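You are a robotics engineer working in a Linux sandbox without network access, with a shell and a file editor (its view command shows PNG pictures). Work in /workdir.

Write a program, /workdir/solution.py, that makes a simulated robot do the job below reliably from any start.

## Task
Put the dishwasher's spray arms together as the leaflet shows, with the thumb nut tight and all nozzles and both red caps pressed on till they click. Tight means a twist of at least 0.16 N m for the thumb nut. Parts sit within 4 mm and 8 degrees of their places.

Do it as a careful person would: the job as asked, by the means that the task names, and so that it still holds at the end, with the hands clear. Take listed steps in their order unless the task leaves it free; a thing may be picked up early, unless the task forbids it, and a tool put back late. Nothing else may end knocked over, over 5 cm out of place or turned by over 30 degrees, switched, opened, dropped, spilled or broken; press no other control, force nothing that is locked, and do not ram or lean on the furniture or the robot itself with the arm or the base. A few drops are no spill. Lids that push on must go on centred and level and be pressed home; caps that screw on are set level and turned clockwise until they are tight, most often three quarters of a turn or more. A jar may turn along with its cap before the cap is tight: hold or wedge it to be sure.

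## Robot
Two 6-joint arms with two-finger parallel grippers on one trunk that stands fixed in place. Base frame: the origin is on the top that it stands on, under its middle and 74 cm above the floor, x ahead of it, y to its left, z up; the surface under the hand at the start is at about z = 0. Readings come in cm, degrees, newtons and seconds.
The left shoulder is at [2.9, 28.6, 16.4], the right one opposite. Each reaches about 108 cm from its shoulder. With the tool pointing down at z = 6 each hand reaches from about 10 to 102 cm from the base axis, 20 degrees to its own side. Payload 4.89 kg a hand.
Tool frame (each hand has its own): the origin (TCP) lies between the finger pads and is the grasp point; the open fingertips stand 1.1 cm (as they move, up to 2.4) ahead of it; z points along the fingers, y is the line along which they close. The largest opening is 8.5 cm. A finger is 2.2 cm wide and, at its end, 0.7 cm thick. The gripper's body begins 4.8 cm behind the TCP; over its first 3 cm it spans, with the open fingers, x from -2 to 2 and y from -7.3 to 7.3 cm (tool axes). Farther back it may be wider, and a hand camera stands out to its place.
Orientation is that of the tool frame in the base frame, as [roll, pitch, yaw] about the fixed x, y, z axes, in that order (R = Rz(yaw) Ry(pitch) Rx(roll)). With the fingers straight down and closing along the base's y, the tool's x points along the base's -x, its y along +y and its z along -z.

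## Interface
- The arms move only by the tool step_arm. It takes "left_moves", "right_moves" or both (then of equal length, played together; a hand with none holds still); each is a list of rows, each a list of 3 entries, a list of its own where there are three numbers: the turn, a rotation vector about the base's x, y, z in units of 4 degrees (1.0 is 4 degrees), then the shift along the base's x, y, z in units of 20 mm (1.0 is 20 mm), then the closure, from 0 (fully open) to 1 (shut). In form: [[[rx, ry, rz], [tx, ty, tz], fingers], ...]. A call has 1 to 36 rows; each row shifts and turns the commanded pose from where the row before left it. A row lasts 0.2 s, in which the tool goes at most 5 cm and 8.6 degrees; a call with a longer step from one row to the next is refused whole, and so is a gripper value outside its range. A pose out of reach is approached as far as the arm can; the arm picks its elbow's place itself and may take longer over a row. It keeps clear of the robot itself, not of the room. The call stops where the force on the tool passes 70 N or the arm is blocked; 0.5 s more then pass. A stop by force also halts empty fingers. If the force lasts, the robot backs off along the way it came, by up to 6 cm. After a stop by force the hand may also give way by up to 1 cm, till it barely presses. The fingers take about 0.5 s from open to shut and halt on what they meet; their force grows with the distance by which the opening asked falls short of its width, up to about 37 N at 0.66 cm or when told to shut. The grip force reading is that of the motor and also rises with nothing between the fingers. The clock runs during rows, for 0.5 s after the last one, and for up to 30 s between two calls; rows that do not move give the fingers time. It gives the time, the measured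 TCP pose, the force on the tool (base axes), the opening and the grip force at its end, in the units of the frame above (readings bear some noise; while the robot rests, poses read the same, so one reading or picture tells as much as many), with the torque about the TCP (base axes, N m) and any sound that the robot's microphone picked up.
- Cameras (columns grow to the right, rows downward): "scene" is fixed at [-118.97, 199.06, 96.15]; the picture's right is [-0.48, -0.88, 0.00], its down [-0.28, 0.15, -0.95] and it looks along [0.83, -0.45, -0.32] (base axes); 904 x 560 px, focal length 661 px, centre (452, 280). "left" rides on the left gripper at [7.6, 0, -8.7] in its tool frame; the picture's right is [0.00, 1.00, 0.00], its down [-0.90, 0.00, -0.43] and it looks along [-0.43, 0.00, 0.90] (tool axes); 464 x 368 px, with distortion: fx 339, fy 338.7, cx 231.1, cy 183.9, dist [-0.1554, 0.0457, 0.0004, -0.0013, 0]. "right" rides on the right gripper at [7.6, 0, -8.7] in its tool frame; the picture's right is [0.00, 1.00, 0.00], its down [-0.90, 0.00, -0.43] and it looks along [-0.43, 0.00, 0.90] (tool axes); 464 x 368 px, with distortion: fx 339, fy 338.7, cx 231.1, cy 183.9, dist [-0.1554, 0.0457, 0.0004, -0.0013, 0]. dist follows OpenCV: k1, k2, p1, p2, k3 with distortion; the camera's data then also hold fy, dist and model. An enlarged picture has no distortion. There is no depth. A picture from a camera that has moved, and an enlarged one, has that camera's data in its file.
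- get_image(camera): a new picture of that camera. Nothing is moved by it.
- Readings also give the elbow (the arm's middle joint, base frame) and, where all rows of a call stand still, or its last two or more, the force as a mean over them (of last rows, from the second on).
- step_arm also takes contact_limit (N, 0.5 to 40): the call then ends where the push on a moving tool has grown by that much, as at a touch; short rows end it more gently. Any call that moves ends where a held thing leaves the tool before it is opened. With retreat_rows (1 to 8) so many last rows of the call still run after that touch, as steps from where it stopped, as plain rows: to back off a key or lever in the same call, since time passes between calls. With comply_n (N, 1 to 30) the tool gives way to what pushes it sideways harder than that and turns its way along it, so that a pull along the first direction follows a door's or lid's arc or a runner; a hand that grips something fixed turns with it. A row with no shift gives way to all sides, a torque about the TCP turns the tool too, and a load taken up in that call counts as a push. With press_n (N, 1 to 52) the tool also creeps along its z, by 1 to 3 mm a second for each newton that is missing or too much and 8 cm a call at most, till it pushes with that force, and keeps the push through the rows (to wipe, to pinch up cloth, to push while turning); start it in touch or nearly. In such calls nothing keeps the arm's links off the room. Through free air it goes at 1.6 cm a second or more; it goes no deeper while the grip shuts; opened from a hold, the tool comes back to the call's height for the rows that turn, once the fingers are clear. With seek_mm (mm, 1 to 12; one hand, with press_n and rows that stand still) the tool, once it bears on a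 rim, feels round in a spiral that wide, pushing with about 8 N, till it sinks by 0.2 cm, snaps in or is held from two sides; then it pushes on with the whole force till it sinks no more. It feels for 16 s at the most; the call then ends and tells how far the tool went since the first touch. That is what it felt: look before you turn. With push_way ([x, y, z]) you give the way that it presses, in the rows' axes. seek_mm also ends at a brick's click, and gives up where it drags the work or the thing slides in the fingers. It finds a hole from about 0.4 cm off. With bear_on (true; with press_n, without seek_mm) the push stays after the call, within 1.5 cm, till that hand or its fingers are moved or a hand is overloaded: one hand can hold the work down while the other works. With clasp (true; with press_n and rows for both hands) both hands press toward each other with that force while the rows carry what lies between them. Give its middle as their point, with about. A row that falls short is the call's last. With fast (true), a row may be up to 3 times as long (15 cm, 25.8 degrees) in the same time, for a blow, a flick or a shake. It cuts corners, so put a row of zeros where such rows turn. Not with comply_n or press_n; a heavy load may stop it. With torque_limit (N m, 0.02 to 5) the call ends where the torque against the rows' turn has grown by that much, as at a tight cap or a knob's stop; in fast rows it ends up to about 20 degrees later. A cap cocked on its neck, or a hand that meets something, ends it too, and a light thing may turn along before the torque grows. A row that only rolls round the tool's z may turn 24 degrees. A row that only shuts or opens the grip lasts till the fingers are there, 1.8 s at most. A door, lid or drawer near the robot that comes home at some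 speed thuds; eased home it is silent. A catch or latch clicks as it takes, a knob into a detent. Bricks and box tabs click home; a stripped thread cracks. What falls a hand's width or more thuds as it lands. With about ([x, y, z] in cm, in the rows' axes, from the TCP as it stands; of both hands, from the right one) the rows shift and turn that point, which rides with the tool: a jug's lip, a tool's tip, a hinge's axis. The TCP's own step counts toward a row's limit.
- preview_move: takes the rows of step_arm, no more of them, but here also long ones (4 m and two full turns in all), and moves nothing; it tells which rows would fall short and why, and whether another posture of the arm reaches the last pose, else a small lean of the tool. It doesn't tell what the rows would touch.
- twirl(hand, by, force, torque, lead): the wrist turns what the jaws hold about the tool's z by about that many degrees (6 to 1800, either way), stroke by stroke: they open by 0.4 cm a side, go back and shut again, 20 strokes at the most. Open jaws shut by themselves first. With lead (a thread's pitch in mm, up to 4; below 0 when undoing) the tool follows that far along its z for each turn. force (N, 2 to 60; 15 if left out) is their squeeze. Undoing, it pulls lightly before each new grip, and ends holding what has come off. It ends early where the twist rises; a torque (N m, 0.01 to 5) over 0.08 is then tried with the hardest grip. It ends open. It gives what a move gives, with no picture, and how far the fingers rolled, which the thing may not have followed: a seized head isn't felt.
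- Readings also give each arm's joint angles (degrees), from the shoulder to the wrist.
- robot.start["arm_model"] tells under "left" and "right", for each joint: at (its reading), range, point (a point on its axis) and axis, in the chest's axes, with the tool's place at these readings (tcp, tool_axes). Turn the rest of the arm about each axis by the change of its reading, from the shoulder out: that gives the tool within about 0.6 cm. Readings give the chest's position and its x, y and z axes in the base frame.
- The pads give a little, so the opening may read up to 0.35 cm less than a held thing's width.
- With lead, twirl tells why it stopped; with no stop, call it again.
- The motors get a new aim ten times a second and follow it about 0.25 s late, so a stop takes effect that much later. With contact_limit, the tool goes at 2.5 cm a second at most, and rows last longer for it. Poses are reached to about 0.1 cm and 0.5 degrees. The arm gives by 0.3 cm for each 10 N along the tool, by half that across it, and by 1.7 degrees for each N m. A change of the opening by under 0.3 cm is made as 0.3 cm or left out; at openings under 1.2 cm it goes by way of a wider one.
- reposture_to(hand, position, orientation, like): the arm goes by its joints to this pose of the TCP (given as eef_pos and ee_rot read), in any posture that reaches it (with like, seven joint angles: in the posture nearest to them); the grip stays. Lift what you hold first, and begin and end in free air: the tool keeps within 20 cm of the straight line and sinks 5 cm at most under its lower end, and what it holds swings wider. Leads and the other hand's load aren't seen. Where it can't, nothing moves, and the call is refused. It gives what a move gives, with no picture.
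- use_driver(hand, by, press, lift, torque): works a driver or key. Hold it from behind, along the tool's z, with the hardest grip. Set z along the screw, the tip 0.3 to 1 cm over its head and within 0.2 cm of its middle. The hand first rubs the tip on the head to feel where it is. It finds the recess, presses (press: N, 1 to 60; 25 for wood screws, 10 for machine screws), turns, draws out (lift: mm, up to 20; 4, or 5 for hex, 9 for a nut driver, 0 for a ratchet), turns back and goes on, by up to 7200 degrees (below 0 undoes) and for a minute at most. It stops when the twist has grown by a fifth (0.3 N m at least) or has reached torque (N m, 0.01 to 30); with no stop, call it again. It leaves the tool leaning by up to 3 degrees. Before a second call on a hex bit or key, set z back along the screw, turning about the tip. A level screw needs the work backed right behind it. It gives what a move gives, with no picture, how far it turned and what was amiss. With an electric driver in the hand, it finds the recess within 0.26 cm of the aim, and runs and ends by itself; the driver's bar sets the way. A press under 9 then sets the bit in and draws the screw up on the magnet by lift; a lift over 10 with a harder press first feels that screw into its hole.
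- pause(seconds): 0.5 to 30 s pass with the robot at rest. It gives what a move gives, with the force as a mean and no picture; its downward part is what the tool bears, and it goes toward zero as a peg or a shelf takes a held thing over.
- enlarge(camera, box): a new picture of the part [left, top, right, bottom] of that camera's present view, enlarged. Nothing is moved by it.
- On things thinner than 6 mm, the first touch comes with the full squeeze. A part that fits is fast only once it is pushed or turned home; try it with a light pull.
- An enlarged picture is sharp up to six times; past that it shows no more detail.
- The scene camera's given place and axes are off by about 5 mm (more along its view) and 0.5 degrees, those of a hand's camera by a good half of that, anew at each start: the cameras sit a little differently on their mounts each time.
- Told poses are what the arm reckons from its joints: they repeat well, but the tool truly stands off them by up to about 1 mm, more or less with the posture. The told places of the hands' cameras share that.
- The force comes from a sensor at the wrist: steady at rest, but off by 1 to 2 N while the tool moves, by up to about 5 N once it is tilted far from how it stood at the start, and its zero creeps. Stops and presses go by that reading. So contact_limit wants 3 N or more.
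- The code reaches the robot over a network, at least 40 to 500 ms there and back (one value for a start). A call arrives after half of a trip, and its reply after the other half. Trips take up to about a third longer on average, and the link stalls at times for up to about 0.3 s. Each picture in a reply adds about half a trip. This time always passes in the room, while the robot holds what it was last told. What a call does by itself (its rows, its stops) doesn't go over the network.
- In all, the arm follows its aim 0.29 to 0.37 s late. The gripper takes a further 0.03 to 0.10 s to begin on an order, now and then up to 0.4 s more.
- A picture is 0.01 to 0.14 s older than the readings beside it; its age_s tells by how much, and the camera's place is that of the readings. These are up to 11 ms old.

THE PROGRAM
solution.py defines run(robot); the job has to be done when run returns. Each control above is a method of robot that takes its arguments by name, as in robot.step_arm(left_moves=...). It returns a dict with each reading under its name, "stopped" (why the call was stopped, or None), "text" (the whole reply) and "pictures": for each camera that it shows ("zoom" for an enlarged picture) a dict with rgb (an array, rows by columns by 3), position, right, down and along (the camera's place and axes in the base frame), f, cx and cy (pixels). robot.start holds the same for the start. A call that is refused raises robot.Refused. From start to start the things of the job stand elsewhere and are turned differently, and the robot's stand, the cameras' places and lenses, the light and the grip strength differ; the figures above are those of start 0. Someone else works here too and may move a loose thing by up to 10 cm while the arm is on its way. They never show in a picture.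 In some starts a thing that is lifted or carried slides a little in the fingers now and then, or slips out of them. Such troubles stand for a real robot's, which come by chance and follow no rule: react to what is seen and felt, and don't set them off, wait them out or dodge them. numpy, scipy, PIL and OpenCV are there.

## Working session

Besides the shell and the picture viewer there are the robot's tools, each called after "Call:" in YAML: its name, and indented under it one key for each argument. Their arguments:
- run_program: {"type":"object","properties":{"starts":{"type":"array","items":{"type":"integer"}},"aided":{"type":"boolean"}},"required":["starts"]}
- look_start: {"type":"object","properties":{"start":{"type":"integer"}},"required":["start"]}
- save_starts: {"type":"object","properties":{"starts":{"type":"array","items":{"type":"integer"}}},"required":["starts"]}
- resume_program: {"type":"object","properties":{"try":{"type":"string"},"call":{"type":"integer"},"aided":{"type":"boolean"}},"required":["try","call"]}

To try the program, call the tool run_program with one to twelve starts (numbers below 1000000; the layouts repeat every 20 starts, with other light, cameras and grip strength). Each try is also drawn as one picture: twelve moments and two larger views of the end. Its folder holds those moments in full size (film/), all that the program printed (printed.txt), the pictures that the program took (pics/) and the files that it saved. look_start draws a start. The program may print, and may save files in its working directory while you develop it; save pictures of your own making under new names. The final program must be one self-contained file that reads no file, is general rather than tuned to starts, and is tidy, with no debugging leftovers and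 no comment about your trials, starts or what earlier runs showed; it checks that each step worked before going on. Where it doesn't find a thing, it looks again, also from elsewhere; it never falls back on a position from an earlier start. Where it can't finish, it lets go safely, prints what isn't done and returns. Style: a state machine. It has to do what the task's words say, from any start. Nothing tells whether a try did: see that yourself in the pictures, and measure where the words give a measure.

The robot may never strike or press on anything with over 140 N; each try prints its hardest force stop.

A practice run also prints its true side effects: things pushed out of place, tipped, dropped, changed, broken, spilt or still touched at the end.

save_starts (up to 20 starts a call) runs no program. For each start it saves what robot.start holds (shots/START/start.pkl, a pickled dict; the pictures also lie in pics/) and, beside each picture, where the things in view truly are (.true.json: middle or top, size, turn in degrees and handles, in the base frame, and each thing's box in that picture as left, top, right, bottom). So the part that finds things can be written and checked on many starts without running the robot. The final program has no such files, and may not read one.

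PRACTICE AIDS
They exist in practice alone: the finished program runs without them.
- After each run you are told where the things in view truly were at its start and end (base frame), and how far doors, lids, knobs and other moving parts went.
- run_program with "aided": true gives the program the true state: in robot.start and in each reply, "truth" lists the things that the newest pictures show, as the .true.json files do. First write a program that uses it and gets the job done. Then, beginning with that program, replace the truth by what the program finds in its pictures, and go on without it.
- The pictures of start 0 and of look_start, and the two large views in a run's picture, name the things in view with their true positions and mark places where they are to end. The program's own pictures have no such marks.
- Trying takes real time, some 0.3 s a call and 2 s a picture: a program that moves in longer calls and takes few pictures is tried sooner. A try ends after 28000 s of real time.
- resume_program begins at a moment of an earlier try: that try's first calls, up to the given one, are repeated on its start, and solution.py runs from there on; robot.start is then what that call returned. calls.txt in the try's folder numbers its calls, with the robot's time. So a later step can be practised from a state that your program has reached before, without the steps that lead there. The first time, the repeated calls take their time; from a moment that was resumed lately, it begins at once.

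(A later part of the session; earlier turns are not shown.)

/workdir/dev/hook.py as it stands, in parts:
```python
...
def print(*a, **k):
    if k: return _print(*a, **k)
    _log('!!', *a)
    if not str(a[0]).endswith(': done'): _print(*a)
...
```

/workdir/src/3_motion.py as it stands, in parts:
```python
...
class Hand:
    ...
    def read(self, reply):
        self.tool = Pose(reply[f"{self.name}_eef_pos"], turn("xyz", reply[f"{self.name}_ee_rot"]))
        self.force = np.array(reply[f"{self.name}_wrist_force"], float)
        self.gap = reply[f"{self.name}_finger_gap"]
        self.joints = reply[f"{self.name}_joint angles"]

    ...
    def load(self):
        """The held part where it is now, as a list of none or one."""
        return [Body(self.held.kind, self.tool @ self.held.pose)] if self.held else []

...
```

```bash
cd /workdir; for r in 103 107 126 127; do echo "--- $r"; awk '/== TURN_OVER/{p=9} p>0{print; p--}' runs/019_start$r/log.txt | cut -c1-200 | grep -v "^    fit" | head -48; done | grep -v "strays\|recognise" | cut -c1-190 | head -120
```

```text
--- 103
== TURN_OVER red cap left call 279 t 630.3 cpu 59
  #280 preview left hand would fall short: row 10, 11, 12 (row 10: the arm would meet the robot's body; short by 0.3 cm and 6.0 degrees; no clear posture reaches the
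  #281 preview left hand would fall short: row 3, 4, 5 (row 3: the arm would meet the robot's body; short by 1.8 cm and 11.0 degrees; no clear posture reaches the la
  #283 638.7  l [39.1  31.46 13.98] [-133.5   57.8   -0.9] F[-1.7  1.4 -0.5] g2.03  
  #284 640.7  l [39.52 31.36  4.49] [-141.1   60.1   -1.1] F[-1.8  1.7 -0.3] g2.03  
  #285 642.6  l [39.52 31.4   2.57] [-141.2   60.1   -1.1] F[-1.2  2.2 -0.2] g2.03 {'contact_limit': 3} 
  #286 643.8  l [39.52 31.4   2.56] [-141.2   60.1   -1.1] F[-1.5  2.2 -0.4] g3.20  
!! red cap: it had to be turned over
== FIND_PART red cap left call 286 t 643.8 cpu 59
== TURN_OVER red cap left call 300 t 670.3 cpu 61
  #301 preview left hand would fall short: row 4, 5, 6 (row 4: the arm would meet the robot's body; short by 0.4 cm and 14.0 degrees; no clear posture reaches the la
  #302 preview left hand would fall short: row 11, 12 (row 11: the arm would meet the robot's body; short by 0.1 cm and 7.0 degrees; no clear posture reaches the las
  #303 preview left hand would fall short: row 5 (row 5: the arm would meet the robot's body; short by 9.4 cm and 0.0 degrees; no clear posture reaches the last pose
  #304 preview left hand would fall short: row 4, 5, 6 (row 4: the arm would meet the robot's body; short by 1.4 cm and 9.0 degrees; another posture of the arm reach
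  #305 preview left hand would fall short: row 11, 12 (row 11: the arm would meet the robot's body; short by 1.5 cm and 30.0 degrees; no clear posture reaches the la
  #307 preview left hand would fall short: row 10, 11, 12 (row 10: the arm would meet the robot's body; short by 1.0 cm and 21.0 degrees; no clear posture reaches th
  #308 preview left hand would fall short: row 4, 5 (row 4: the arm would meet the robot's body; short by 4.7 cm and 31.0 degrees; no clear posture reaches the last 
  #309 preview left hand would fall short: row 4, 5, 6 (row 4: the arm would meet the robot's body; short by 5.4 cm and 25.0 degrees; no clear posture reaches the la
== TURN_OVER nozzle right call 492 t 907.2 cpu 74
  #493 preview right hand would fall short: row 4, 5 (row 4: the arm would meet the robot's body; short by 1.5 cm and 18.0 degrees; no clear posture reaches the last
  #494 preview right hand would fall short: row 3, 4, 5, 6 (row 3: the arm would meet the robot's body; short by 0.7 cm and 4.0 degrees; no clear posture reaches the
  #496 915.7  r [ 41.08 -49.01   4.12] [-139.7   74.6    0.4] F[ 2.9 -1.2  2.3] g1.48  
  #497 917.0  r [ 41.11 -49.06   3.82] [-139.8   74.6    0.2] F[ 3.2 -0.6  2.5] g1.48 {'contact_limit': 3} ['stopped in row 3 (right hand): the force on the tool changed by as much as was as
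  #498 918.2  r [ 41.12 -49.06   3.82] [-139.8   74.6    0.2] F[ 3.3 -0.8  2.5] g2.57  
!! nozzle: it had to be turned over
== FIND_PART nozzle right call 498 t 918.2 cpu 74
  #499 924.6  r [ 45.69 -48.15  32.86] [ 0.2 25.5 -0.1] F[-2.5 -0.2 -2.5] g2.61  
== TURN_OVER nozzle right call 689 t 1194.6 cpu 90
  #690 preview right hand would fall short: row 6, 7, 8 (row 6: the arm would meet the robot's body; short by 0.9 cm and 5.0 degrees; no clear posture reaches the la
  #691 preview right hand would fall short: row 6, 7 (row 6: the arm would meet the robot's body; short by 5.4 cm and 26.0 degrees; no clear posture reaches the last
  #692 preview right hand would fall short: row 6, 7 (row 6: the arm would meet the robot's body; short by 1.5 cm and 8.0 degrees; another posture of the arm reaches
  #693 preview right hand would fall short: row 6, 7, 8 (row 6: the arm would meet the robot's body; short by 0.8 cm and 4.0 degrees; no clear posture reaches the la
  #695 preview right hand would fall short: row 6, 7 (row 6: the arm would meet the robot's body; short by 2.0 cm and 8.0 degrees; no clear posture reaches the last 
  #696 preview right hand would fall short: row 6, 7, 8 (row 6: the arm would meet the robot's body; short by 5.8 cm and 25.0 degrees; no clear posture reaches the l
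  #697 preview right hand would fall short: row 5, 6, 7 (row 5: the arm would meet the robot's body; short by 3.2 cm and 11.0 degrees; another posture of the arm rea
  #698 preview right hand would fall short: row 5, 6, 7 (row 5: the arm would meet the robot's body; short by 0.6 cm and 2.0 degrees; no clear posture reaches the la
== TURN_OVER nozzle right call 744 t 1252.9 cpu 94
  #745 preview right hand would fall short: row 11, 12, 13, 14 (row 11: the arm would meet the robot's body; short by 0.2 cm and 3.0 degrees; no clear posture reache
  #746 preview right hand would fall short: row 4, 5, 6 (row 4: the arm would meet the robot's body; short by 1.8 cm and 11.0 degrees; no clear posture reaches the l
  #747 preview right hand would fall short: row 11, 12 (row 11: the arm would meet the robot's body; short by 0.8 cm and 14.0 degrees; no clear posture reaches the l
  #748 preview right hand would fall short: row 12, 13, 14 (row 12: the arm would meet the robot's body; short by 0.2 cm and 26.0 degrees; no clear posture reaches t
  #750 preview right hand would fall short: row 11, 12 (row 11: the arm would meet the robot's body; short by 0.1 cm and 9.0 degrees; another posture of the arm reac
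  #751 preview right hand would fall short: row 10, 11, 12, 13, 14 (row 10: the arm would meet the robot's body; short by 0.2 cm and 3.0 degrees; no clear posture re
  #752 preview right hand would fall short: row 4, 5, 6 (row 4: the arm would meet the robot's body; short by 1.9 cm and 10.0 degrees; another posture of the arm rea
  #753 preview right hand would fall short: row 10, 11, 12 (row 10: the arm would meet the robot's body; short by 1.1 cm and 20.0 degrees; no clear posture reaches t
--- 107
== TURN_OVER red cap left call 250 t 543.2 cpu 32
  #251 preview left hand would fall short: row 5, 6 (row 5: the arm would meet the robot's body; short by 3.7 cm and 18.0 degrees; no clear posture reaches the last 
  #252 preview left hand would fall short: row 10 (row 10: the arm would meet the robot's body; short by 10.8 cm and 0.0 degrees; another posture of the arm reaches 
  #254 preview left hand would fall short: row 5, 6 (row 5: the arm would meet the robot's body; short by 1.2 cm and 12.0 degrees; another posture of the arm reaches
  #255 preview left hand would fall short: row 9, 10 (row 9: the arm would meet the robot's body; short by 1.1 cm and 21.0 degrees; no clear posture reaches the last
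  #256 preview left hand would fall short: row 4, 5, 6 (row 4: the arm would meet the robot's body; short by 2.0 cm and 9.0 degrees; no clear posture reaches the las
  #257 preview left hand would fall short: row 9, 10 (row 9: the arm would meet the robot's body; short by 2.6 cm and 23.0 degrees; no clear posture reaches the last
  #258 preview left hand would fall short: row 4, 5 (row 4: the arm would meet the robot's body; short by 2.7 cm and 11.0 degrees; no clear posture reaches the last 
  #259 preview left hand would fall short: row 4, 5, 6 (row 4: the arm would meet the robot's body; short by 3.3 cm and 14.0 degrees; no clear posture reaches the la
== TURN_OVER red cap left call 281 t 578.7 cpu 33
  #282 preview left hand would fall short: row 9, 10 (row 9: the arm would meet the robot's body; short by 0.2 cm and 23.0 degrees; no clear posture reaches the last
  #283 preview left hand would fall short: row 7 (row 7: the arm would meet the robot's body; short by 11.8 cm and 1.0 degrees; another posture of the arm reaches th
  #285 preview left hand would fall short: row 9, 10 (row 9: the arm would meet the robot's body; short by 0.8 cm and 12.0 degrees; another posture of the arm reache
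  #286 preview left hand would fall short: row 6, 7 (row 6: the arm would meet the robot's body; short by 2.3 cm and 22.0 degrees; no clear posture reaches the last 
  #287 preview left hand would fall short: row 8, 9, 10 (row 8: the arm would meet the robot's body; short by 1.3 cm and 24.0 degrees; no clear posture reaches the l
  #288 preview left hand would fall short: row 6, 7 (row 6: the arm would meet the robot's body; short by 1.7 cm and 18.0 degrees; no clear posture reaches the last 
  #289 preview left hand would fall short: row 8, 9 (row 8: the arm would meet the robot's body; short by 1.0 cm and 15.0 degrees; another posture of the arm reaches
  #290 preview left hand would fall short: row 8, 9, 10 (row 8: the arm would meet the robot's body; short by 2.7 cm and 32.0 degrees; no clear posture reaches the l
== TURN_OVER red cap left call 296 t 587.7 cpu 34
  #297 preview left hand would fall short: row 5, 6, 7, 8, 9, 10, 11 (row 5: joint 4 at its end (1 is at the shoulder); short by 0.3 cm and 16.0 degrees; another pos
  #298 preview left hand would fall short: row 4, 5, 6, 7, 8, 9, 10, 11 (row 4: the arm would meet the robot's body; short by 0.3 cm and 18.0 degrees; another postur
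  #299 preview left hand would fall short: row 6, 7, 8, 9, 10, 11, 12 (row 6: the arm would meet the robot's body; short by 0.2 cm and 16.0 degrees; another posture 
  #300 preview left hand would fall short: row 5, 6, 7, 8, 9, 10, 11 (row 5: joint 4 at its end (1 is at the shoulder); short by 1.3 cm and 14.0 degrees; another pos
  #301 preview left hand would fall short: row 4, 5, 6, 7, 8, 9, 10, 11 (row 4: the arm would meet the robot's body; short by 1.6 cm and 17.0 degrees; another postur
  #302 preview left hand would fall short: row 5, 6, 7, 8, 9, 10, 11, 12 (row 5: the arm would meet the robot's body; short by 0.6 cm and 6.0 degrees; another postur
  #303 preview left hand would fall short: row 4, 5, 6, 7, 8, 9, 10, 11 (row 4: the arm would meet the robot's body; short by 1.4 cm and 14.0 degrees; another postur
  #304 preview left hand would fall short: row 3, 4, 5, 6, 7, 8, 9, 10, 11 (row 3: the arm would meet the robot's body; short by 0.9 cm and 9.0 degrees; another post
== TURN_OVER red cap left call 311 t 587.7 cpu 34
  #312 preview left hand would fall short: row 5, 6, 7, 8, 9, 10, 11 (row 5: joint 4 at its end (1 is at the shoulder); short by 0.3 cm and 16.0 degrees; another pos
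  #313 preview left hand would fall short: row 4, 5, 6, 7, 8, 9, 10, 11 (row 4: the arm would meet the robot's body; short by 0.3 cm and 18.0 degrees; another postur
  #314 preview left hand would fall short: row 6, 7, 8, 9, 10, 11, 12 (row 6: the arm would meet the robot's body; short by 0.2 cm and 16.0 degrees; another posture 
  #315 preview left hand would fall short: row 5, 6, 7, 8, 9, 10, 11 (row 5: joint 4 at its end (1 is at the shoulder); short by 1.3 cm and 14.0 degrees; another pos
  #316 preview left hand would fall short: row 4, 5, 6, 7, 8, 9, 10, 11 (row 4: the arm would meet the robot's body; short by 1.6 cm and 17.0 degrees; another postur
  #317 preview left hand would fall short: row 5, 6, 7, 8, 9, 10, 11, 12 (row 5: the arm would meet the robot's body; short by 0.6 cm and 6.0 degrees; another postur
  #318 preview left hand would fall short: row 4, 5, 6, 7, 8, 9, 10, 11 (row 4: the arm would meet the robot's body; short by 1.4 cm and 14.0 degrees; another postur
  #319 preview left hand would fall short: row 3, 4, 5, 6, 7, 8, 9, 10, 11 (row 3: the arm would meet the robot's body; short by 0.9 cm and 9.0 degrees; another post
== TURN_OVER red cap left call 326 t 587.7 cpu 34
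  #327 preview left hand would fall short: row 5, 6, 7, 8, 9, 10, 11 (row 5: joint 4 at its end (1 is at the shoulder); short by 0.3 cm and 16.0 degrees; another pos
  #328 preview left hand would fall short: row 4, 5, 6, 7, 8, 9, 10, 11 (row 4: the arm would meet the robot's body; short by 0.3 cm and 18.0 degrees; another postur
  #329 preview left hand would fall short: row 6, 7, 8, 9, 10, 11, 12 (row 6: the arm would meet the robot's body; short by 0.2 cm and 16.0 degrees; another posture 
  #330 preview left hand would fall short: row 5, 6, 7, 8, 9, 10, 11 (row 5: joint 4 at its end (1 is at the shoulder); short by 1.3 cm and 14.0 degrees; another pos
  #331 preview left hand would fall short: row 4, 5, 6, 7, 8, 9, 10, 11 (row 4: the arm would meet the robot's body; short by 1.6 cm and 17.0 degrees; another postur
  #332 preview left hand would fall short: row 5, 6, 7, 8, 9, 10, 11, 12 (row 5: the arm would meet the robot's body; short by 0.6 cm and 6.0 degrees; another postur
  #333 preview left hand would fall short: row 4, 5, 6, 7, 8, 9, 10, 11 (row 4: the arm would meet the robot's body; short by 1.4 cm and 14.0 degrees; another postur
  #334 preview left hand would fall short: row 3, 4, 5, 6, 7, 8, 9, 10, 11 (row 3: the arm would meet the robot's body; short by 0.9 cm and 9.0 degrees; another post
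== TURN_OVER red cap left call 341 t 587.7 cpu 34
  #342 preview left hand would fall short: row 5, 6, 7, 8, 9, 10, 11 (row 5: joint 4 at its end (1 is at the shoulder); short by 0.3 cm and 16.0 degrees; another pos
  #343 preview left hand would fall short: row 4, 5, 6, 7, 8, 9, 10, 11 (row 4: the arm would meet the robot's body; short by 0.3 cm and 18.0 degrees; another postur
--- 126
== TURN_OVER red cap left call 232 t 610.5 cpu 33
  #233 preview left hand would fall short: row 8, 9 (row 8: the arm would meet the robot's body; short by 3.4 cm and 26.0 degrees; no clear posture reaches the last 
  #234 preview left hand would fall short: row 6 (row 6: the arm would meet the robot's body; short by 6.8 cm and 0.0 degrees; no clear posture reaches the last pose
  #236 preview left hand would fall short: row 8, 9 (row 8: the arm would meet the robot's body; short by 1.6 cm and 22.0 degrees; no clear posture reaches the last 
  #237 preview left hand would fall short: row 5, 6 (row 5: the arm would meet the robot's body; short by 2.3 cm and 18.0 degrees; no clear posture reaches the last 
  #239 620.5  l [37.35 27.69  4.54] [-140.3   60.2   -0.3] F[-3.6 -0.7  1. ] g2.00  
  #240 622.6  l [37.33 27.68  2.6 ] [-140.3   60.2   -0.3] F[-3.9 -0.7  2.5] g2.00 {'contact_limit': 3} 
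  #241 624.1  l [37.33 27.69  2.61] [-139.6   59.8    0.5] F[-3.2 -1.4  1.3] g3.18  
!! red cap: it had to be turned over
== TURN_OVER red cap left call 256 t 656.3 cpu 35
  #257 preview left hand would fall short: row 4, 5, 6 (row 4: joint 6 at its end (1 is at the shoulder); short by 1.7 cm and 13.0 degrees; no clear posture reaches 
  #258 preview left hand would fall short: row 12 (row 12: the arm would meet the robot's body; short by 6.7 cm and 0.0 degrees; no clear posture reaches the last po
  #260 preview left hand would fall short: row 5, 6 (row 5: the arm would meet the robot's body; short by 0.7 cm and 24.0 degrees; no clear posture reaches the last 
  #261 preview left hand would fall short: row 11, 12 (row 11: the arm would meet the robot's body; short by 0.1 cm and 13.0 degrees; no clear posture reaches the la
  #263 preview left hand would fall short: row 4, 5, 6 (row 4: joint 6 at its end (1 is at the shoulder); short by 3.6 cm and 22.0 degrees; no clear posture reaches 
  #264 preview left hand would fall short: row 11, 12 (row 11: the arm would meet the robot's body; short by 0.9 cm and 16.0 degrees; no clear posture reaches the la
  #265 preview left hand would fall short: row 4, 5 (row 4: the arm would meet the robot's body; short by 3.9 cm and 24.0 degrees; no clear posture reaches the last 
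  #266 preview left hand would fall short: row 3, 4, 5, 6 (row 3: joint 6 at its end (1 is at the shoulder); short by 0.5 cm and 2.0 degrees; no clear posture reache
== TURN_OVER red cap left call 288 t 705.0 cpu 37
  #289 preview left hand would fall short: row 3, 4, 5 (row 3: joint 6 at its end (1 is at the shoulder); short by 0.6 cm and 22.0 degrees; no clear posture reaches 
  #290 preview left hand would fall short: row 11 (row 11: the arm would meet the robot's body; short by 6.8 cm and 0.0 degrees; no clear posture reaches the last po
  #292 preview left hand would fall short: row 4, 5 (row 4: the arm would meet the robot's body; short by 3.3 cm and 25.0 degrees; no clear posture reaches the last 
  #293 preview left hand would fall short: row 10, 11 (row 10: the arm would meet the robot's body; short by 0.6 cm and 12.0 degrees; no clear posture reaches the la
  #295 preview left hand would fall short: row 2, 3, 4, 5 (row 2: joint 6 at its end (1 is at the shoulder); short by 1.0 cm and 7.0 degrees; no clear posture reache
```

```bash
cd /workdir && python - <<'E'
import pickle,numpy as np
d=pickle.load(open('shots/0/start.pkl','rb'))
for h in ('left','right'):
    m=d['arm_model'][h]
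    for k,v in m.items(): print(h,k,np.round(np.array(v),2).tolist() if not isinstance(v,(str,dict)) else v)
E
head -c 1500 runs/019_start126/calls.txt
```

```text
left at [13.07, 3.47, 0.0, 85.42, 88.87, 90.0, 13.06]
left range [[-170.0, 170.0], [-95.0, 112.0], [0.0, 0.0], [2.0, 164.0], [-66.0, 273.0], [-170.0, 170.0], [-175.0, 175.0]]
left point [[6.0, 42.0, 0.0], [2.88, 28.56, 0.0], [2.88, 28.56, 0.0], [8.35, 40.74, 42.43], [46.52, 31.88, 43.19], [43.65, 19.51, 43.19], [53.39, 17.24, 33.18]]
left axis [[0.0, 0.0, -1.0], [0.23, 0.97, 0.0], [0.0, 0.0, 0.0], [0.23, 0.97, 0.0], [-0.23, -0.97, 0.0], [0.97, -0.23, -0.0], [0.0, 0.0, 1.0]]
1 2.6 s step_arm
2 3.1 s get_image
3 3.9 s get_image
4 14.4 s step_arm
5 14.9 s get_image
6 15.7 s get_image
7 19.0 s step_arm
8 19.5 s get_image
9 20.2 s get_image
10 23.6 s step_arm
11 24.1 s get_image
12 24.8 s get_image
13 31.7 s step_arm
14 35.7 s step_arm
15 36.3 s get_image
16 39.3 s step_arm
17 39.9 s enlarge
18 43.4 s step_arm
19 43.9 s enlarge
20 48.4 s step_arm
21 48.9 s preview_move
22 51.7 s step_arm
23 52.2 s enlarge
24 54.1 s step_arm
25 56.8 s step_arm
26 58.8 s step_arm
27 61.3 s step_arm
28 61.8 s preview_move
29 65.9 s step_arm
30 66.4 s enlarge
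31 67.3 s enlarge
32 70.4 s step_arm
33 73.0 s step_arm
34 74.9 s step_arm
35 76.4 s step_arm
36 78.3 s step_arm
37 78.8 s enlarge
38 79.6 s preview_move
39 83.7 s step_arm
40 84.2 s enlarge
41 86.0 s step_arm
42 88.7 s step_arm
43 90.8 s step_arm
44 93.9 s step_arm
45 95.6 s step_arm
46 97.3 s step_arm
47 100.4 s step_arm
48 100.9 s get_image
49 104.4 s step_arm
50 104.8 s enlarge
51 108.4 s step_arm
52 108.9 s enlarge
53 111.3 s preview_move
54 114.8 s step_arm
55 115.3 s enlarge
56 117.2 s step_arm
57 120.0 s step_arm
58 121.7 s step_arm
59 124.2 s step_arm
60 124.7 s preview_move
61 129.1 s step_arm
62 129.6 s enlarge
63 130.5 s enlarge
64 133.1 s step_arm
65 138.1 s step_arm
66 139.6 s step_arm
67 141.1 s step_arm
68 143.2 s step_arm
69 143.7 s enlarge
70 144.5 s preview_move
71 148.0 s step_arm
72 148.5 s enlarge
73 150.5 s step_arm
74 153.2 s step_arm
75 155.2 s step_arm
76 157.7 s step_arm
77 158.2 s previewTraceback (most recent call last):
    return bound(*args, **kwds)
numpy._core._exceptions._UFuncOutputCastingError: Cannot cast ufunc 'multiply' output from dtype('float64') to dtype('bool') with casting rule 'same_kind'

During handling of the above exception, another exception occurred:

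Traceback (most recent call last):
  File "<stdin>", line 5, in <module>
numpy._core._exceptions._UFuncOutputCastingError: Cannot cast ufunc 'multiply' output from dtype('float64') to dtype('bool') with casting rule 'same_kind'
```

```bash
cd /workdir && grep -v "preview" runs/019_start126/log.txt | awk '/== TURN_OVER nozzle/{p=22} p>0{print; p--}' | cut -c1-230 | head -24; grep -n -i "force on the tool passed\|passes 70\|blocked\|stopped" runs/019_start106/log.txt | grep -v "changed by as much\|left the tool" | cut -c1-260 | head -3
```

```text
== TURN_OVER nozzle right call 514 t 1076.1 cpu 47
  #518 1082.4  r [ 35.99 -25.26   4.1 ] [140.1  75.2  -0.1] F[-3.8 -0.2 -0.7] g1.48  ['the right forearm leant on something, up to 25 N', 'hardest press of base, trunk or arm so far: 85 N']
  #519 1084.1  r [ 36.05 -25.23   3.77] [138.2  75.2  -2. ] F[-4.   0.3 -1. ] g1.48 {'contact_limit': 3} ['the right forearm leant on something, up to 163 N', 'hardest press of base, trunk or arm so far: 103 N', 'stopped in row 4 
  #520 1085.8  r [ 35.99 -25.25   3.94] [138.   75.3  -2.3] F[-3.7  0.5 -0.9] g2.55  ['the right forearm leant on something, up to 90 N', 'hardest press of base, trunk or arm so far: 103 N', 'stopped in row 1 (right hand): the arm
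!! nozzle: it had to be turned over
== FIND_PART nozzle right call 520 t 1085.8 cpu 47
  #521 1087.7  r [ 36.05 -25.23  14.83] [138.2  75.2  -2.1] F[-3.8  0.1 -1.3] g2.55  ["right hand out of reach, approached as far as the arm can: row 4 (row 4: the arm would meet the robot's body; ", 'the right forearm leant on so
    strays 522 nozzle [([37.7, -26.6, 1.2], 0.79), ([69.2, -58.0, 1.2], 0.47)] TRUE [([37.7, -26.6, 1.3], 0)]
  #523 1089.8  r [ 36.03 -25.24  15.43] [138.1  75.2  -2.1] F[-4.1  0.4 -1.8] g2.55  ["right hand out of reach, approached as far as the arm can: row 1 (row 1: the arm would meet the robot's body; ", 'hardest press of base, trunk 
  #525 1091.8  r [ 36.03 -25.24  15.42] [138.1  75.2  -2.1] F[-4.   0.4 -1.8] g2.55  ["right hand out of reach, approached as far as the arm can: row 1 (row 1: the arm would meet the robot's body; ", 'hardest press of base, trunk 
    recognise [524, 526] nozzle [ 37.7  -26.62   0.99] yaw -0.0 tilt 0.0 m 0.98 err [-0.   -0.02 -0.31] tilt 0
== HOLD_ARM nozzle right call 526 t 1091.8 cpu 48
  #527 1094.7  r [ 36.05 -25.23  15.54] [138.2  75.2  -2.1] F[-3.7  0.  -1.6] g2.55  ["right hand out of reach, approached as far as the arm can: row 1 (row 1: the arm would meet the robot's body; ", 'hardest press of base, trunk 
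!! nozzle: a move fell short
== HOLD_ARM nozzle right call 527 t 1094.7 cpu 48
  #528 1096.0  r [ 36.05 -25.23  15.54] [138.1  75.2  -2.1] F[-3.8  0.2 -1.7] g2.55  ["right hand out of reach, approached as far as the arm can: row 1 (row 1: the arm would meet the robot's body; ", 'hardest press of base, trunk 
!! nozzle: a move fell short
== HOLD_ARM nozzle right call 528 t 1096.0 cpu 48
  #529 1097.3  r [ 36.05 -25.23  15.54] [138.2  75.2  -2.1] F[-3.9 -0.2 -1.8] g2.55  ["right hand out of reach, approached as far as the arm can: row 1 (row 1: the arm would meet the robot's body; ", 'hardest press of base, trunk 
!! nozzle: a move fell short
== HOLD_ARM nozzle right call 529 t 1097.3 cpu 48
  #530 1098.5  r [ 36.05 -25.23  15.54] [138.2  75.2  -2.1] F[-4.   0.1 -2. ] g2.55  ["right hand out of reach, approached as far as the arm can: row 1 (row 1: the arm would meet the robot's body; ", 'hardest press of base, trunk 
227:  #225 535.9  l [19.22  7.7   2.86] [111.3  18.3 -12.4] F[-0.9 -0.8  6. ] g4.76  ['stopped in row 27 (left hand): the force on the tool passed its limit at 71 N (the readings are from after the']
```

```bash
cd /workdir && cat > dev/drops.py <<'E'
import sys,re,glob
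for run in sorted(glob.glob(sys.argv[1])):
    L=open(run+'/log.txt').read().split('\n'); out=[]
    for i,l in enumerate(L):
        if 'slipped' in l:
            inj=next((x for x in L[i-3:i] if 'DROP' in x),'real')
            s='%s r%s:'%(l[3:].split(':')[0],inj.split()[-1])
            for x in L[i+1:i+60]:
                if 'slipped' in x: break
                if x.endswith(': done'): s+=' in place'; break
                if 'strays' in x and 'TRUE [(' in x: s+=' '+x.split('TRUE ')[1][1:-1]; 
                if 'recognise' in x: s+=' -> '+re.sub(r'.*yaw \S+ ','',x); break
            out.append(s[:170])
    print(run[-8:],'foot',next((re.search(r'\[ ?([-\d. ]+)\] yaw',l).group(1) for l in L if 'fit' in l and 'assembly' in l),''))
    for o in out: print('    ',o)
E
python dev/drops.py 'runs/019*' | sed 's/  */ /g'
```

```text
start100 foot 27.06 2.97 0. 
 filter screen r30: in place
 bearing ring r5: ([33.8, 43.4, 0.9], 0) -> tilt 0.0 m 0.77 err [0.01 0.06 0.16] tilt 0
 bearing ring rreal: ([31.8, 12.1, 0.5], 180) -> tilt 0.0 m 0.86 err [0.02 0.13 0.04] tilt 180
 bearing ring r3: ([30.3, 12.3, 0.5], 180) -> tilt 0.0 m 0.82 err [0.01 0.11 0.14] tilt 180
 wash arm r16: ([30.6, 11.1, 1.9], 90) -> tilt 0.0 m 0.32 err [ 1.14 -0.48 -1. ] tilt 90
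start101 foot 35.66 -15.9 0. 
 filter screen r3: ([39.0, 30.9, 1.1], 0) -> tilt 0.0 m 0.75 err [0.04 0.01 0.1 ] tilt 0
 filter screen r11: ([39.6, 22.9, 2.5], 15) -> tilt 14.6 m 0.75 err [0.03 0.02 0.09] tilt 15
 bearing ring r1: ([28.1, 33.5, 0.9], 0) -> tilt 0.0 m 0.66 err [0.01 0.05 0.1 ] tilt 0
 rinse arm r1: ([32.5, -36.5, 1.7], 0) -> tilt 0.0 m 0.46 err [ 0. -0.14 0.03] tilt 0
 thumb nut r13: ([40.8, -33.5, 1.2], 0) -> tilt 0.0 m 0.79 err [ 0.02 -0.04 0.04] tilt 0
start102 foot 27.58 -15.42 0. 
 rinse arm r4: ([37.3, -31.5, 1.7], 0) -> tilt 15.2 m 0.35 err [-0.01 0.09 0.22] tilt 0
 red cap r30: in place
 nozzle r22: ([25.1, -18.0, 2.2], 90) -> tilt 97.3 m 0.45 err [-0.18 -0.18 0.72] tilt 90
 nozzle r31: in place
 nozzle r25: in place
start103 foot 21.47 -3.31 0. 
 filter screen r26: ([23.0, 2.9, 2.2], 17) -> tilt 16.1 m 0.65 err [-0.01 0.14 0.14] tilt 17
 filter screen r7: ([23.1, 2.9, 2.2], 17) -> tilt 16.6 m 0.73 err [-0.02 0.07 0.03] tilt 17
 bearing ring r29: in place
 rinse arm r5: ([32.6, -36.5, 1.7], 0) -> tilt 0.0 m 0.54 err [-0.03 0.08 0.08] tilt 0
 rinse arm rreal: ([32.5, -35.6, 1.7], 0) -> tilt 8.3 m 0.16 err [-14.85 0.49 1.86] tilt 0
 red cap r13: ([23.4, 34.3, 1.1], 180) -> tilt 179.3 m 0.62 err [0.01 0.17 0.2 ] tilt 180
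 nozzle r11: ([30.4, -26.1, 0.8], 90) -> tilt 89.6 m 0.64 err [-0.02 0.14 0.05] tilt 90
 nozzle r24: ([19.1, -16.3, 0.7], 90) -> tilt 92.0 m 0.87 err [-0. 0.07 0.16] tilt 90
 nozzle r22: ([43.7, -6.9, 0.8], 130) -> tilt 85.5 m 0.42 err [ 0.02 0.05 -0.06] tilt 130
start104 foot 25.25 8.32 0. 
 filter screen r22: ([28.2, 13.5, 2.3], 17) -> tilt 17.4 m 0.79 err [-0.04 0.04 -0.01] tilt 17
 filter screen r8: ([29.6, 14.0, 1.7], 10) -> tilt 10.4 m 0.78 err [-0.07 -0.05 -0.04] tilt 10
 bearing ring r23: in place
 wash arm r25: in place
 rinse arm r25: ([16.4, 19.1, 3.6], 116) -> tilt 14.3 m 0.25 err [ 0.21 -0.04 -0.26] tilt 116
start105 foot 28.17 -4.82 0. 
 filter screen r24: ([32.8, 0.1, 2.2], 16) -> tilt 13.9 m 0.61 err [ 0.13 -0.05 0.08] tilt 16
 bearing ring r5: ([36.9, 36.8, 0.9], 180) -> tilt 0.0 m 0.77 err [-0.13 -0.14 0.09] tilt 180
 bearing ring r9: ([42.1, 37.3, 0.9], 180) -> tilt 0.0 m 0.78 err [-0.13 -0.13 0.07] tilt 180
 nozzle r2: ([33.3, -39.1, 1.3], 0) -> tilt 0.0 m 0.89 err [-0.02 -0.03 0.08] tilt 0
 nozzle r6: ([27.1, -46.8, 1.3], 0) -> tilt 0.0 m 0.72 err [-0.07 -0.04 0.1 ] tilt 0
start106 foot 29.88 0.8 0. 
 filter screen r32: in place
 bearing ring r25: in place
 rinse arm r19: ([18.4, 7.3, 4.4], 87) -> tilt 8.7 m 0.22 err [ 1.44 1.69 -4.62] tilt 87
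start107 foot 36.66 2.06 0. 
 filter screen r33: in place
 rinse arm r1: ([37.5, -31.4, 1.7], 0) -> tilt 4.0 m 0.46 err [-0.06 -0.06 0.05] tilt 0
 thumb nut r6: ([44.9, -45.7, 1.2], 180) -> tilt 0.0 m 0.67 err [-0.04 -0.01 -0.4 ] tilt 180
 red cap r21: -> tilt 179.5 m 0.68 err [-0.07 0. -0.06] tilt 0
start124 foot 25.06 8.25 0. 
 filter screen r26: in place
 bearing ring r26: in place
 wash arm r23: in place
 thumb nut r4: ([42.3, -38.0, 1.2], 0) -> tilt 0.0 m 0.68 err [-0.03 0.06 -0.05] tilt 0
 nozzle r15: ([29.1, -10.5, 0.9], 0) -> tilt 0.0 m 0.81 err [-0.09 0.05 0.08] tilt 0
 nozzle r4: ([34.5, -41.4, 1.3], 0) -> tilt 0.0 m 0.85 err [-0.03 0.11 0.04] tilt 0
 nozzle r25: ([30.9, -1.8, 0.8], 90) -> tilt 89.7 m 0.69 err [0.04 0.02 0.05] tilt 90
start125 foot 28.05 -4.7 0. 
 filter screen r9: ([45.0, 32.1, 2.5], 15) -> tilt 14.6 m 0.71 err [-0.05 0.06 0.01] tilt 15
 bearing ring r5: ([36.5, 39.4, 0.9], 0) -> tilt 0.0 m 0.87 err [-0.03 0.05 0.14] tilt 0
 bearing ring r28: in place
 wash arm rreal: ([43.2, 26.8, 1.7], 0) -> tilt 4.1 m 0.71 err [-0.08 0.07 0.09] tilt 0
 wash arm r20: ([30.1, -1.2, 3.9], 0) -> tilt 0.0 m 0.75 err [-0.08 0.08 -0.14] tilt 0
start126 foot 29.93 0.73 0. 
 filter screen r35: in place
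 bearing ring r6: ([35.6, 43.4, 0.9], 0) -> tilt 0.0 m 0.84 err [-0.04 -0. 0.14] tilt 0
 rinse arm r4: ([37.4, -26.4, 1.7], 0) -> tilt 0.0 m 0.39 err [ 0.05 -0.01 0.09] tilt 0
 red cap r5: ([29.0, 44.8, 1.1], 0) -> tilt 0.0 m 0.63 err [-0.01 -0.01 0.09] tilt 0
 red cap r22: ([39.4, 13.0, 0.7], 180) -> tilt 179.5 m 0.83 err [ 0.01 -0.02 0.1 ] tilt 180
 nozzle r3: ([33.7, -29.3, 1.1], 90) -> tilt 90.1 m 0.73 err [-0.02 -0.03 0.2 ] tilt 90
start127 foot 36.72 2.11 0. 
 filter screen r17: ([43.1, 11.8, 0.7], 0) -> tilt 0.0 m 0.71 err [-0.04 0.13 -0.01] tilt 0
 filter screen r25: in place
 bearing ring r27: in place
 wash arm r29: in place
 red cap r2: ([29.3, 33.7, 1.1], 0) -> tilt 0.0 m 0.64 err [-0.04 0.02 0.1 ] tilt 0
 red cap r4: ([30.4, 33.7, 1.1], 0) -> tilt 0.0 m 0.54 err [0.03 0.05 0.12] tilt 0
 nozzle r7: ([33.8, -47.5, 1.1], 90) -> tilt 87.8 m 0.68 err [0.05 0.05 0.18] tilt 90
```

```bash
cd /workdir && cat dev/vt.py | head -50; grep -h "recognise" runs/019_start{100,104,106,107,102}/log.txt | cut -c1-60 | tr '\n' ';' | sed 's/  */ /g' | cut -c1-1500; echo; grep -B1 "did not close" runs/019_start10[15]/log.txt | grep -o "g[0-9.]* *$" | tr '\n' ' '; grep -B2 "did not close" runs/019_start10[15]/log.txt | grep -o "g[0-9.]* *$" | tr '\n' ' '
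```

```text
import pickle, glob, sys, time, numpy as np, cv2
for _f in sorted(glob.glob('/workdir/src/*.py')): exec(open(_f).read())
np.set_printoptions(precision=2,suppress=True,linewidth=200)
NAMES={'spindle foot':FOOT,'filter screen':SCREEN,'bearing ring':RING,'wash arm':WASH,'rinse arm':RINSE,'thumb nut':NUT,'flushing cap':CAP,'rinse nozzle':NOZZLE}
KINDS={k.name:k for k in [*NAMES.values(),RINSE_STUB]}
def toolpose(r,h): return Pose(r[h+'_eef_pos'],Rotation.from_euler('xyz',r[h+'_ee_rot'],degrees=True).as_matrix())
def load(f,mount=np.zeros(6),h=None):
    d=pickle.load(open(f,'rb')); hid=[]
    if 'reading' in d:
        r=d['reading']
        h=min(('left','right'),key=lambda h:np.linalg.norm(np.array(r[h+'_eef_pos'])-d['position']))
        hid=[fingers(toolpose(r,h),r[h+'_finger_gap'])]
    v=View(d,mount,hid); v.hand=h
    return v
def rv(run,n):
    d=pickle.load(open('%s/v%04d.pkl'%(run,n),'rb')); data=d['data']
    data['rgb']=cv2.imdecode(np.frombuffer(data['png'],np.uint8),1)[...,::-1]
    v=View(data,d['mount'],[fingers(Pose(*d['tool']),d['gap'])]); v.d=d; v.tool=Pose(*d['tool']); v.n=n
    return v
def deser(s):
    name,parts,p,R,m=s
    if name=='fingers': return Body(Kind('fingers',[],0,0),Pose(p,R))
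    k=joined([(KINDS[a],Pose(q,Q)) for a,q,Q in parts]) if parts is not None else KINDS[name]
    return Body(k,Pose(p,R),m)
def fits(run): return pickle.load(open(run+'/fits.pkl','rb'))
def truth_bodies(T):
    out={}
    for L in (T.values() if isinstance(T,dict) else [T]):
        for t in (L['things'] if isinstance(L,dict) else L):
            if t['name'] in NAMES:
                k=NAMES[t['name']]
                out[(t['name'],*t['centre'][:2])]=Body(k,Pose([*t['centre'][:2],t['foot_top_z'][0]],turn('z',t['yaw']+(90 if k is RINSE else 0))))
    return list(out.values())
def overlay(v,bodies,sc=2,others=(),text=''):
    im=cv2.resize(v.rgb.astype(np.uint8),None,fx=sc,fy=sc,interpolation=cv2.INTER_CUBIC)
    for b in bodies:
        p,t=v.edges(b,[o for o in list(bodies)+list(others) if o is not b])
        if not len(p): continue
        px,n=v.drawn(b.pose,p,t); m,s=v.nearest_edges(px,n,2)
        for q,mm,ss in zip(px,m,s):
            cv2.circle(im,(int((q[0]+.5)*sc),int((q[1]+.5)*sc)),1 if sc>1.2 else 0,(0,255,0) if abs(mm)<1.3 and ss>.45 else (255,0,0),-1)
    cv2.putText(im,text,(4,16),0,.5,(255,255,0),1)
    return im
def sheet(ims,cols,f='/tmp/m.png'):
    h=max(i.shape[0] for i in ims); w=max(i.shape[1] for i in ims); rows=(len(ims)+cols-1)//cols
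    M=np.zeros((h*rows,w*cols,3),np.uint8)
    for k,i in enumerate(ims): M[(k//cols)*h:(k//cols)*h+i.shape[0],(k%cols)*w:(k%cols)*w+i.shape[1]]=i
    cv2.imwrite(f,M[...,::-1])
 recognise [50, 52] bearing ring [33.81 43.46 1.06] yaw ; recognise [66, 68] bearing ring [31.82 12.23 0.54] yaw ; recognise [82, 84] bearing ring [30.31 12.41 0.64] yaw ; recognise [118, 120] wash arm [31.64 10.62 0.9 ] yaw 17; recognise [122, 124] wash arm [ 33.35 -19.91 8.49] yaw; recognise [129, 131] wash arm [55.61 2.22 4.03] yaw 88; recognise [133, 135] wash arm [30.44 10.84 0.79] yaw 17; recognise [140, 142] wash arm [30.25 10.87 1.25] yaw 17; recognise [150, 152] wash arm [30.43 11.19 1.7 ] yaw 16; recognise [156, 158] wash arm [56.46 5.62 -0.76] yaw 89; recognise [160, 162] wash arm [30.37 10.33 2.89] yaw 17; recognise [169, 171] wash arm [23.96 48.37 9.06] yaw 1.; recognise [42, 44] filter screen [28.16 13.54 2.29] yaw; recognise [61, 63] filter screen [29.53 13.95 1.66] yaw; recognise [106, 108] wash arm [32.5 31.65 1.68] yaw 17; recognise [149, 151] rinse arm [16.61 19.06 3.34] yaw 7; recognise [153, 155] rinse arm [25.93 7.48 5.78] yaw 1; recognise [157, 159] rinse arm [-0.83 42.31 -3.74] yaw 6; recognise [163, 165] rinse arm [17.16 19.13 4.32] yaw 7; recognise [87, 89] rinse arm [19.84 8.99 -0.22] yaw 86.; recognise [91, 93] rinse arm [34.08 3.31 -0.3 ] yaw 3.7; recognise [95, 97] rinse arm [17.91 -9.45 1.86] yaw 79.; recognise [102, 104] rinse arm [18.94 6.26 -2.55] yaw 8; recognise [106, 108] rinse arm [57.47 6.24 3.23] yaw 1; recognise [110, 112] rinse arm [ 39.42 -39.94 8.74] ya; recognise [117, 119] rinse arm [18.22 -7.88 8.96] yaw 8; recognise [121, 123] r

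g4.32   g4.32   g4.32   g4.32   g4.32   g4.00   g3.20   g4.32   g3.20   g4.32   g3.20   g4.32   g3.20   g4.32   g3.20   g4.32   g0.00   g4.00   
```

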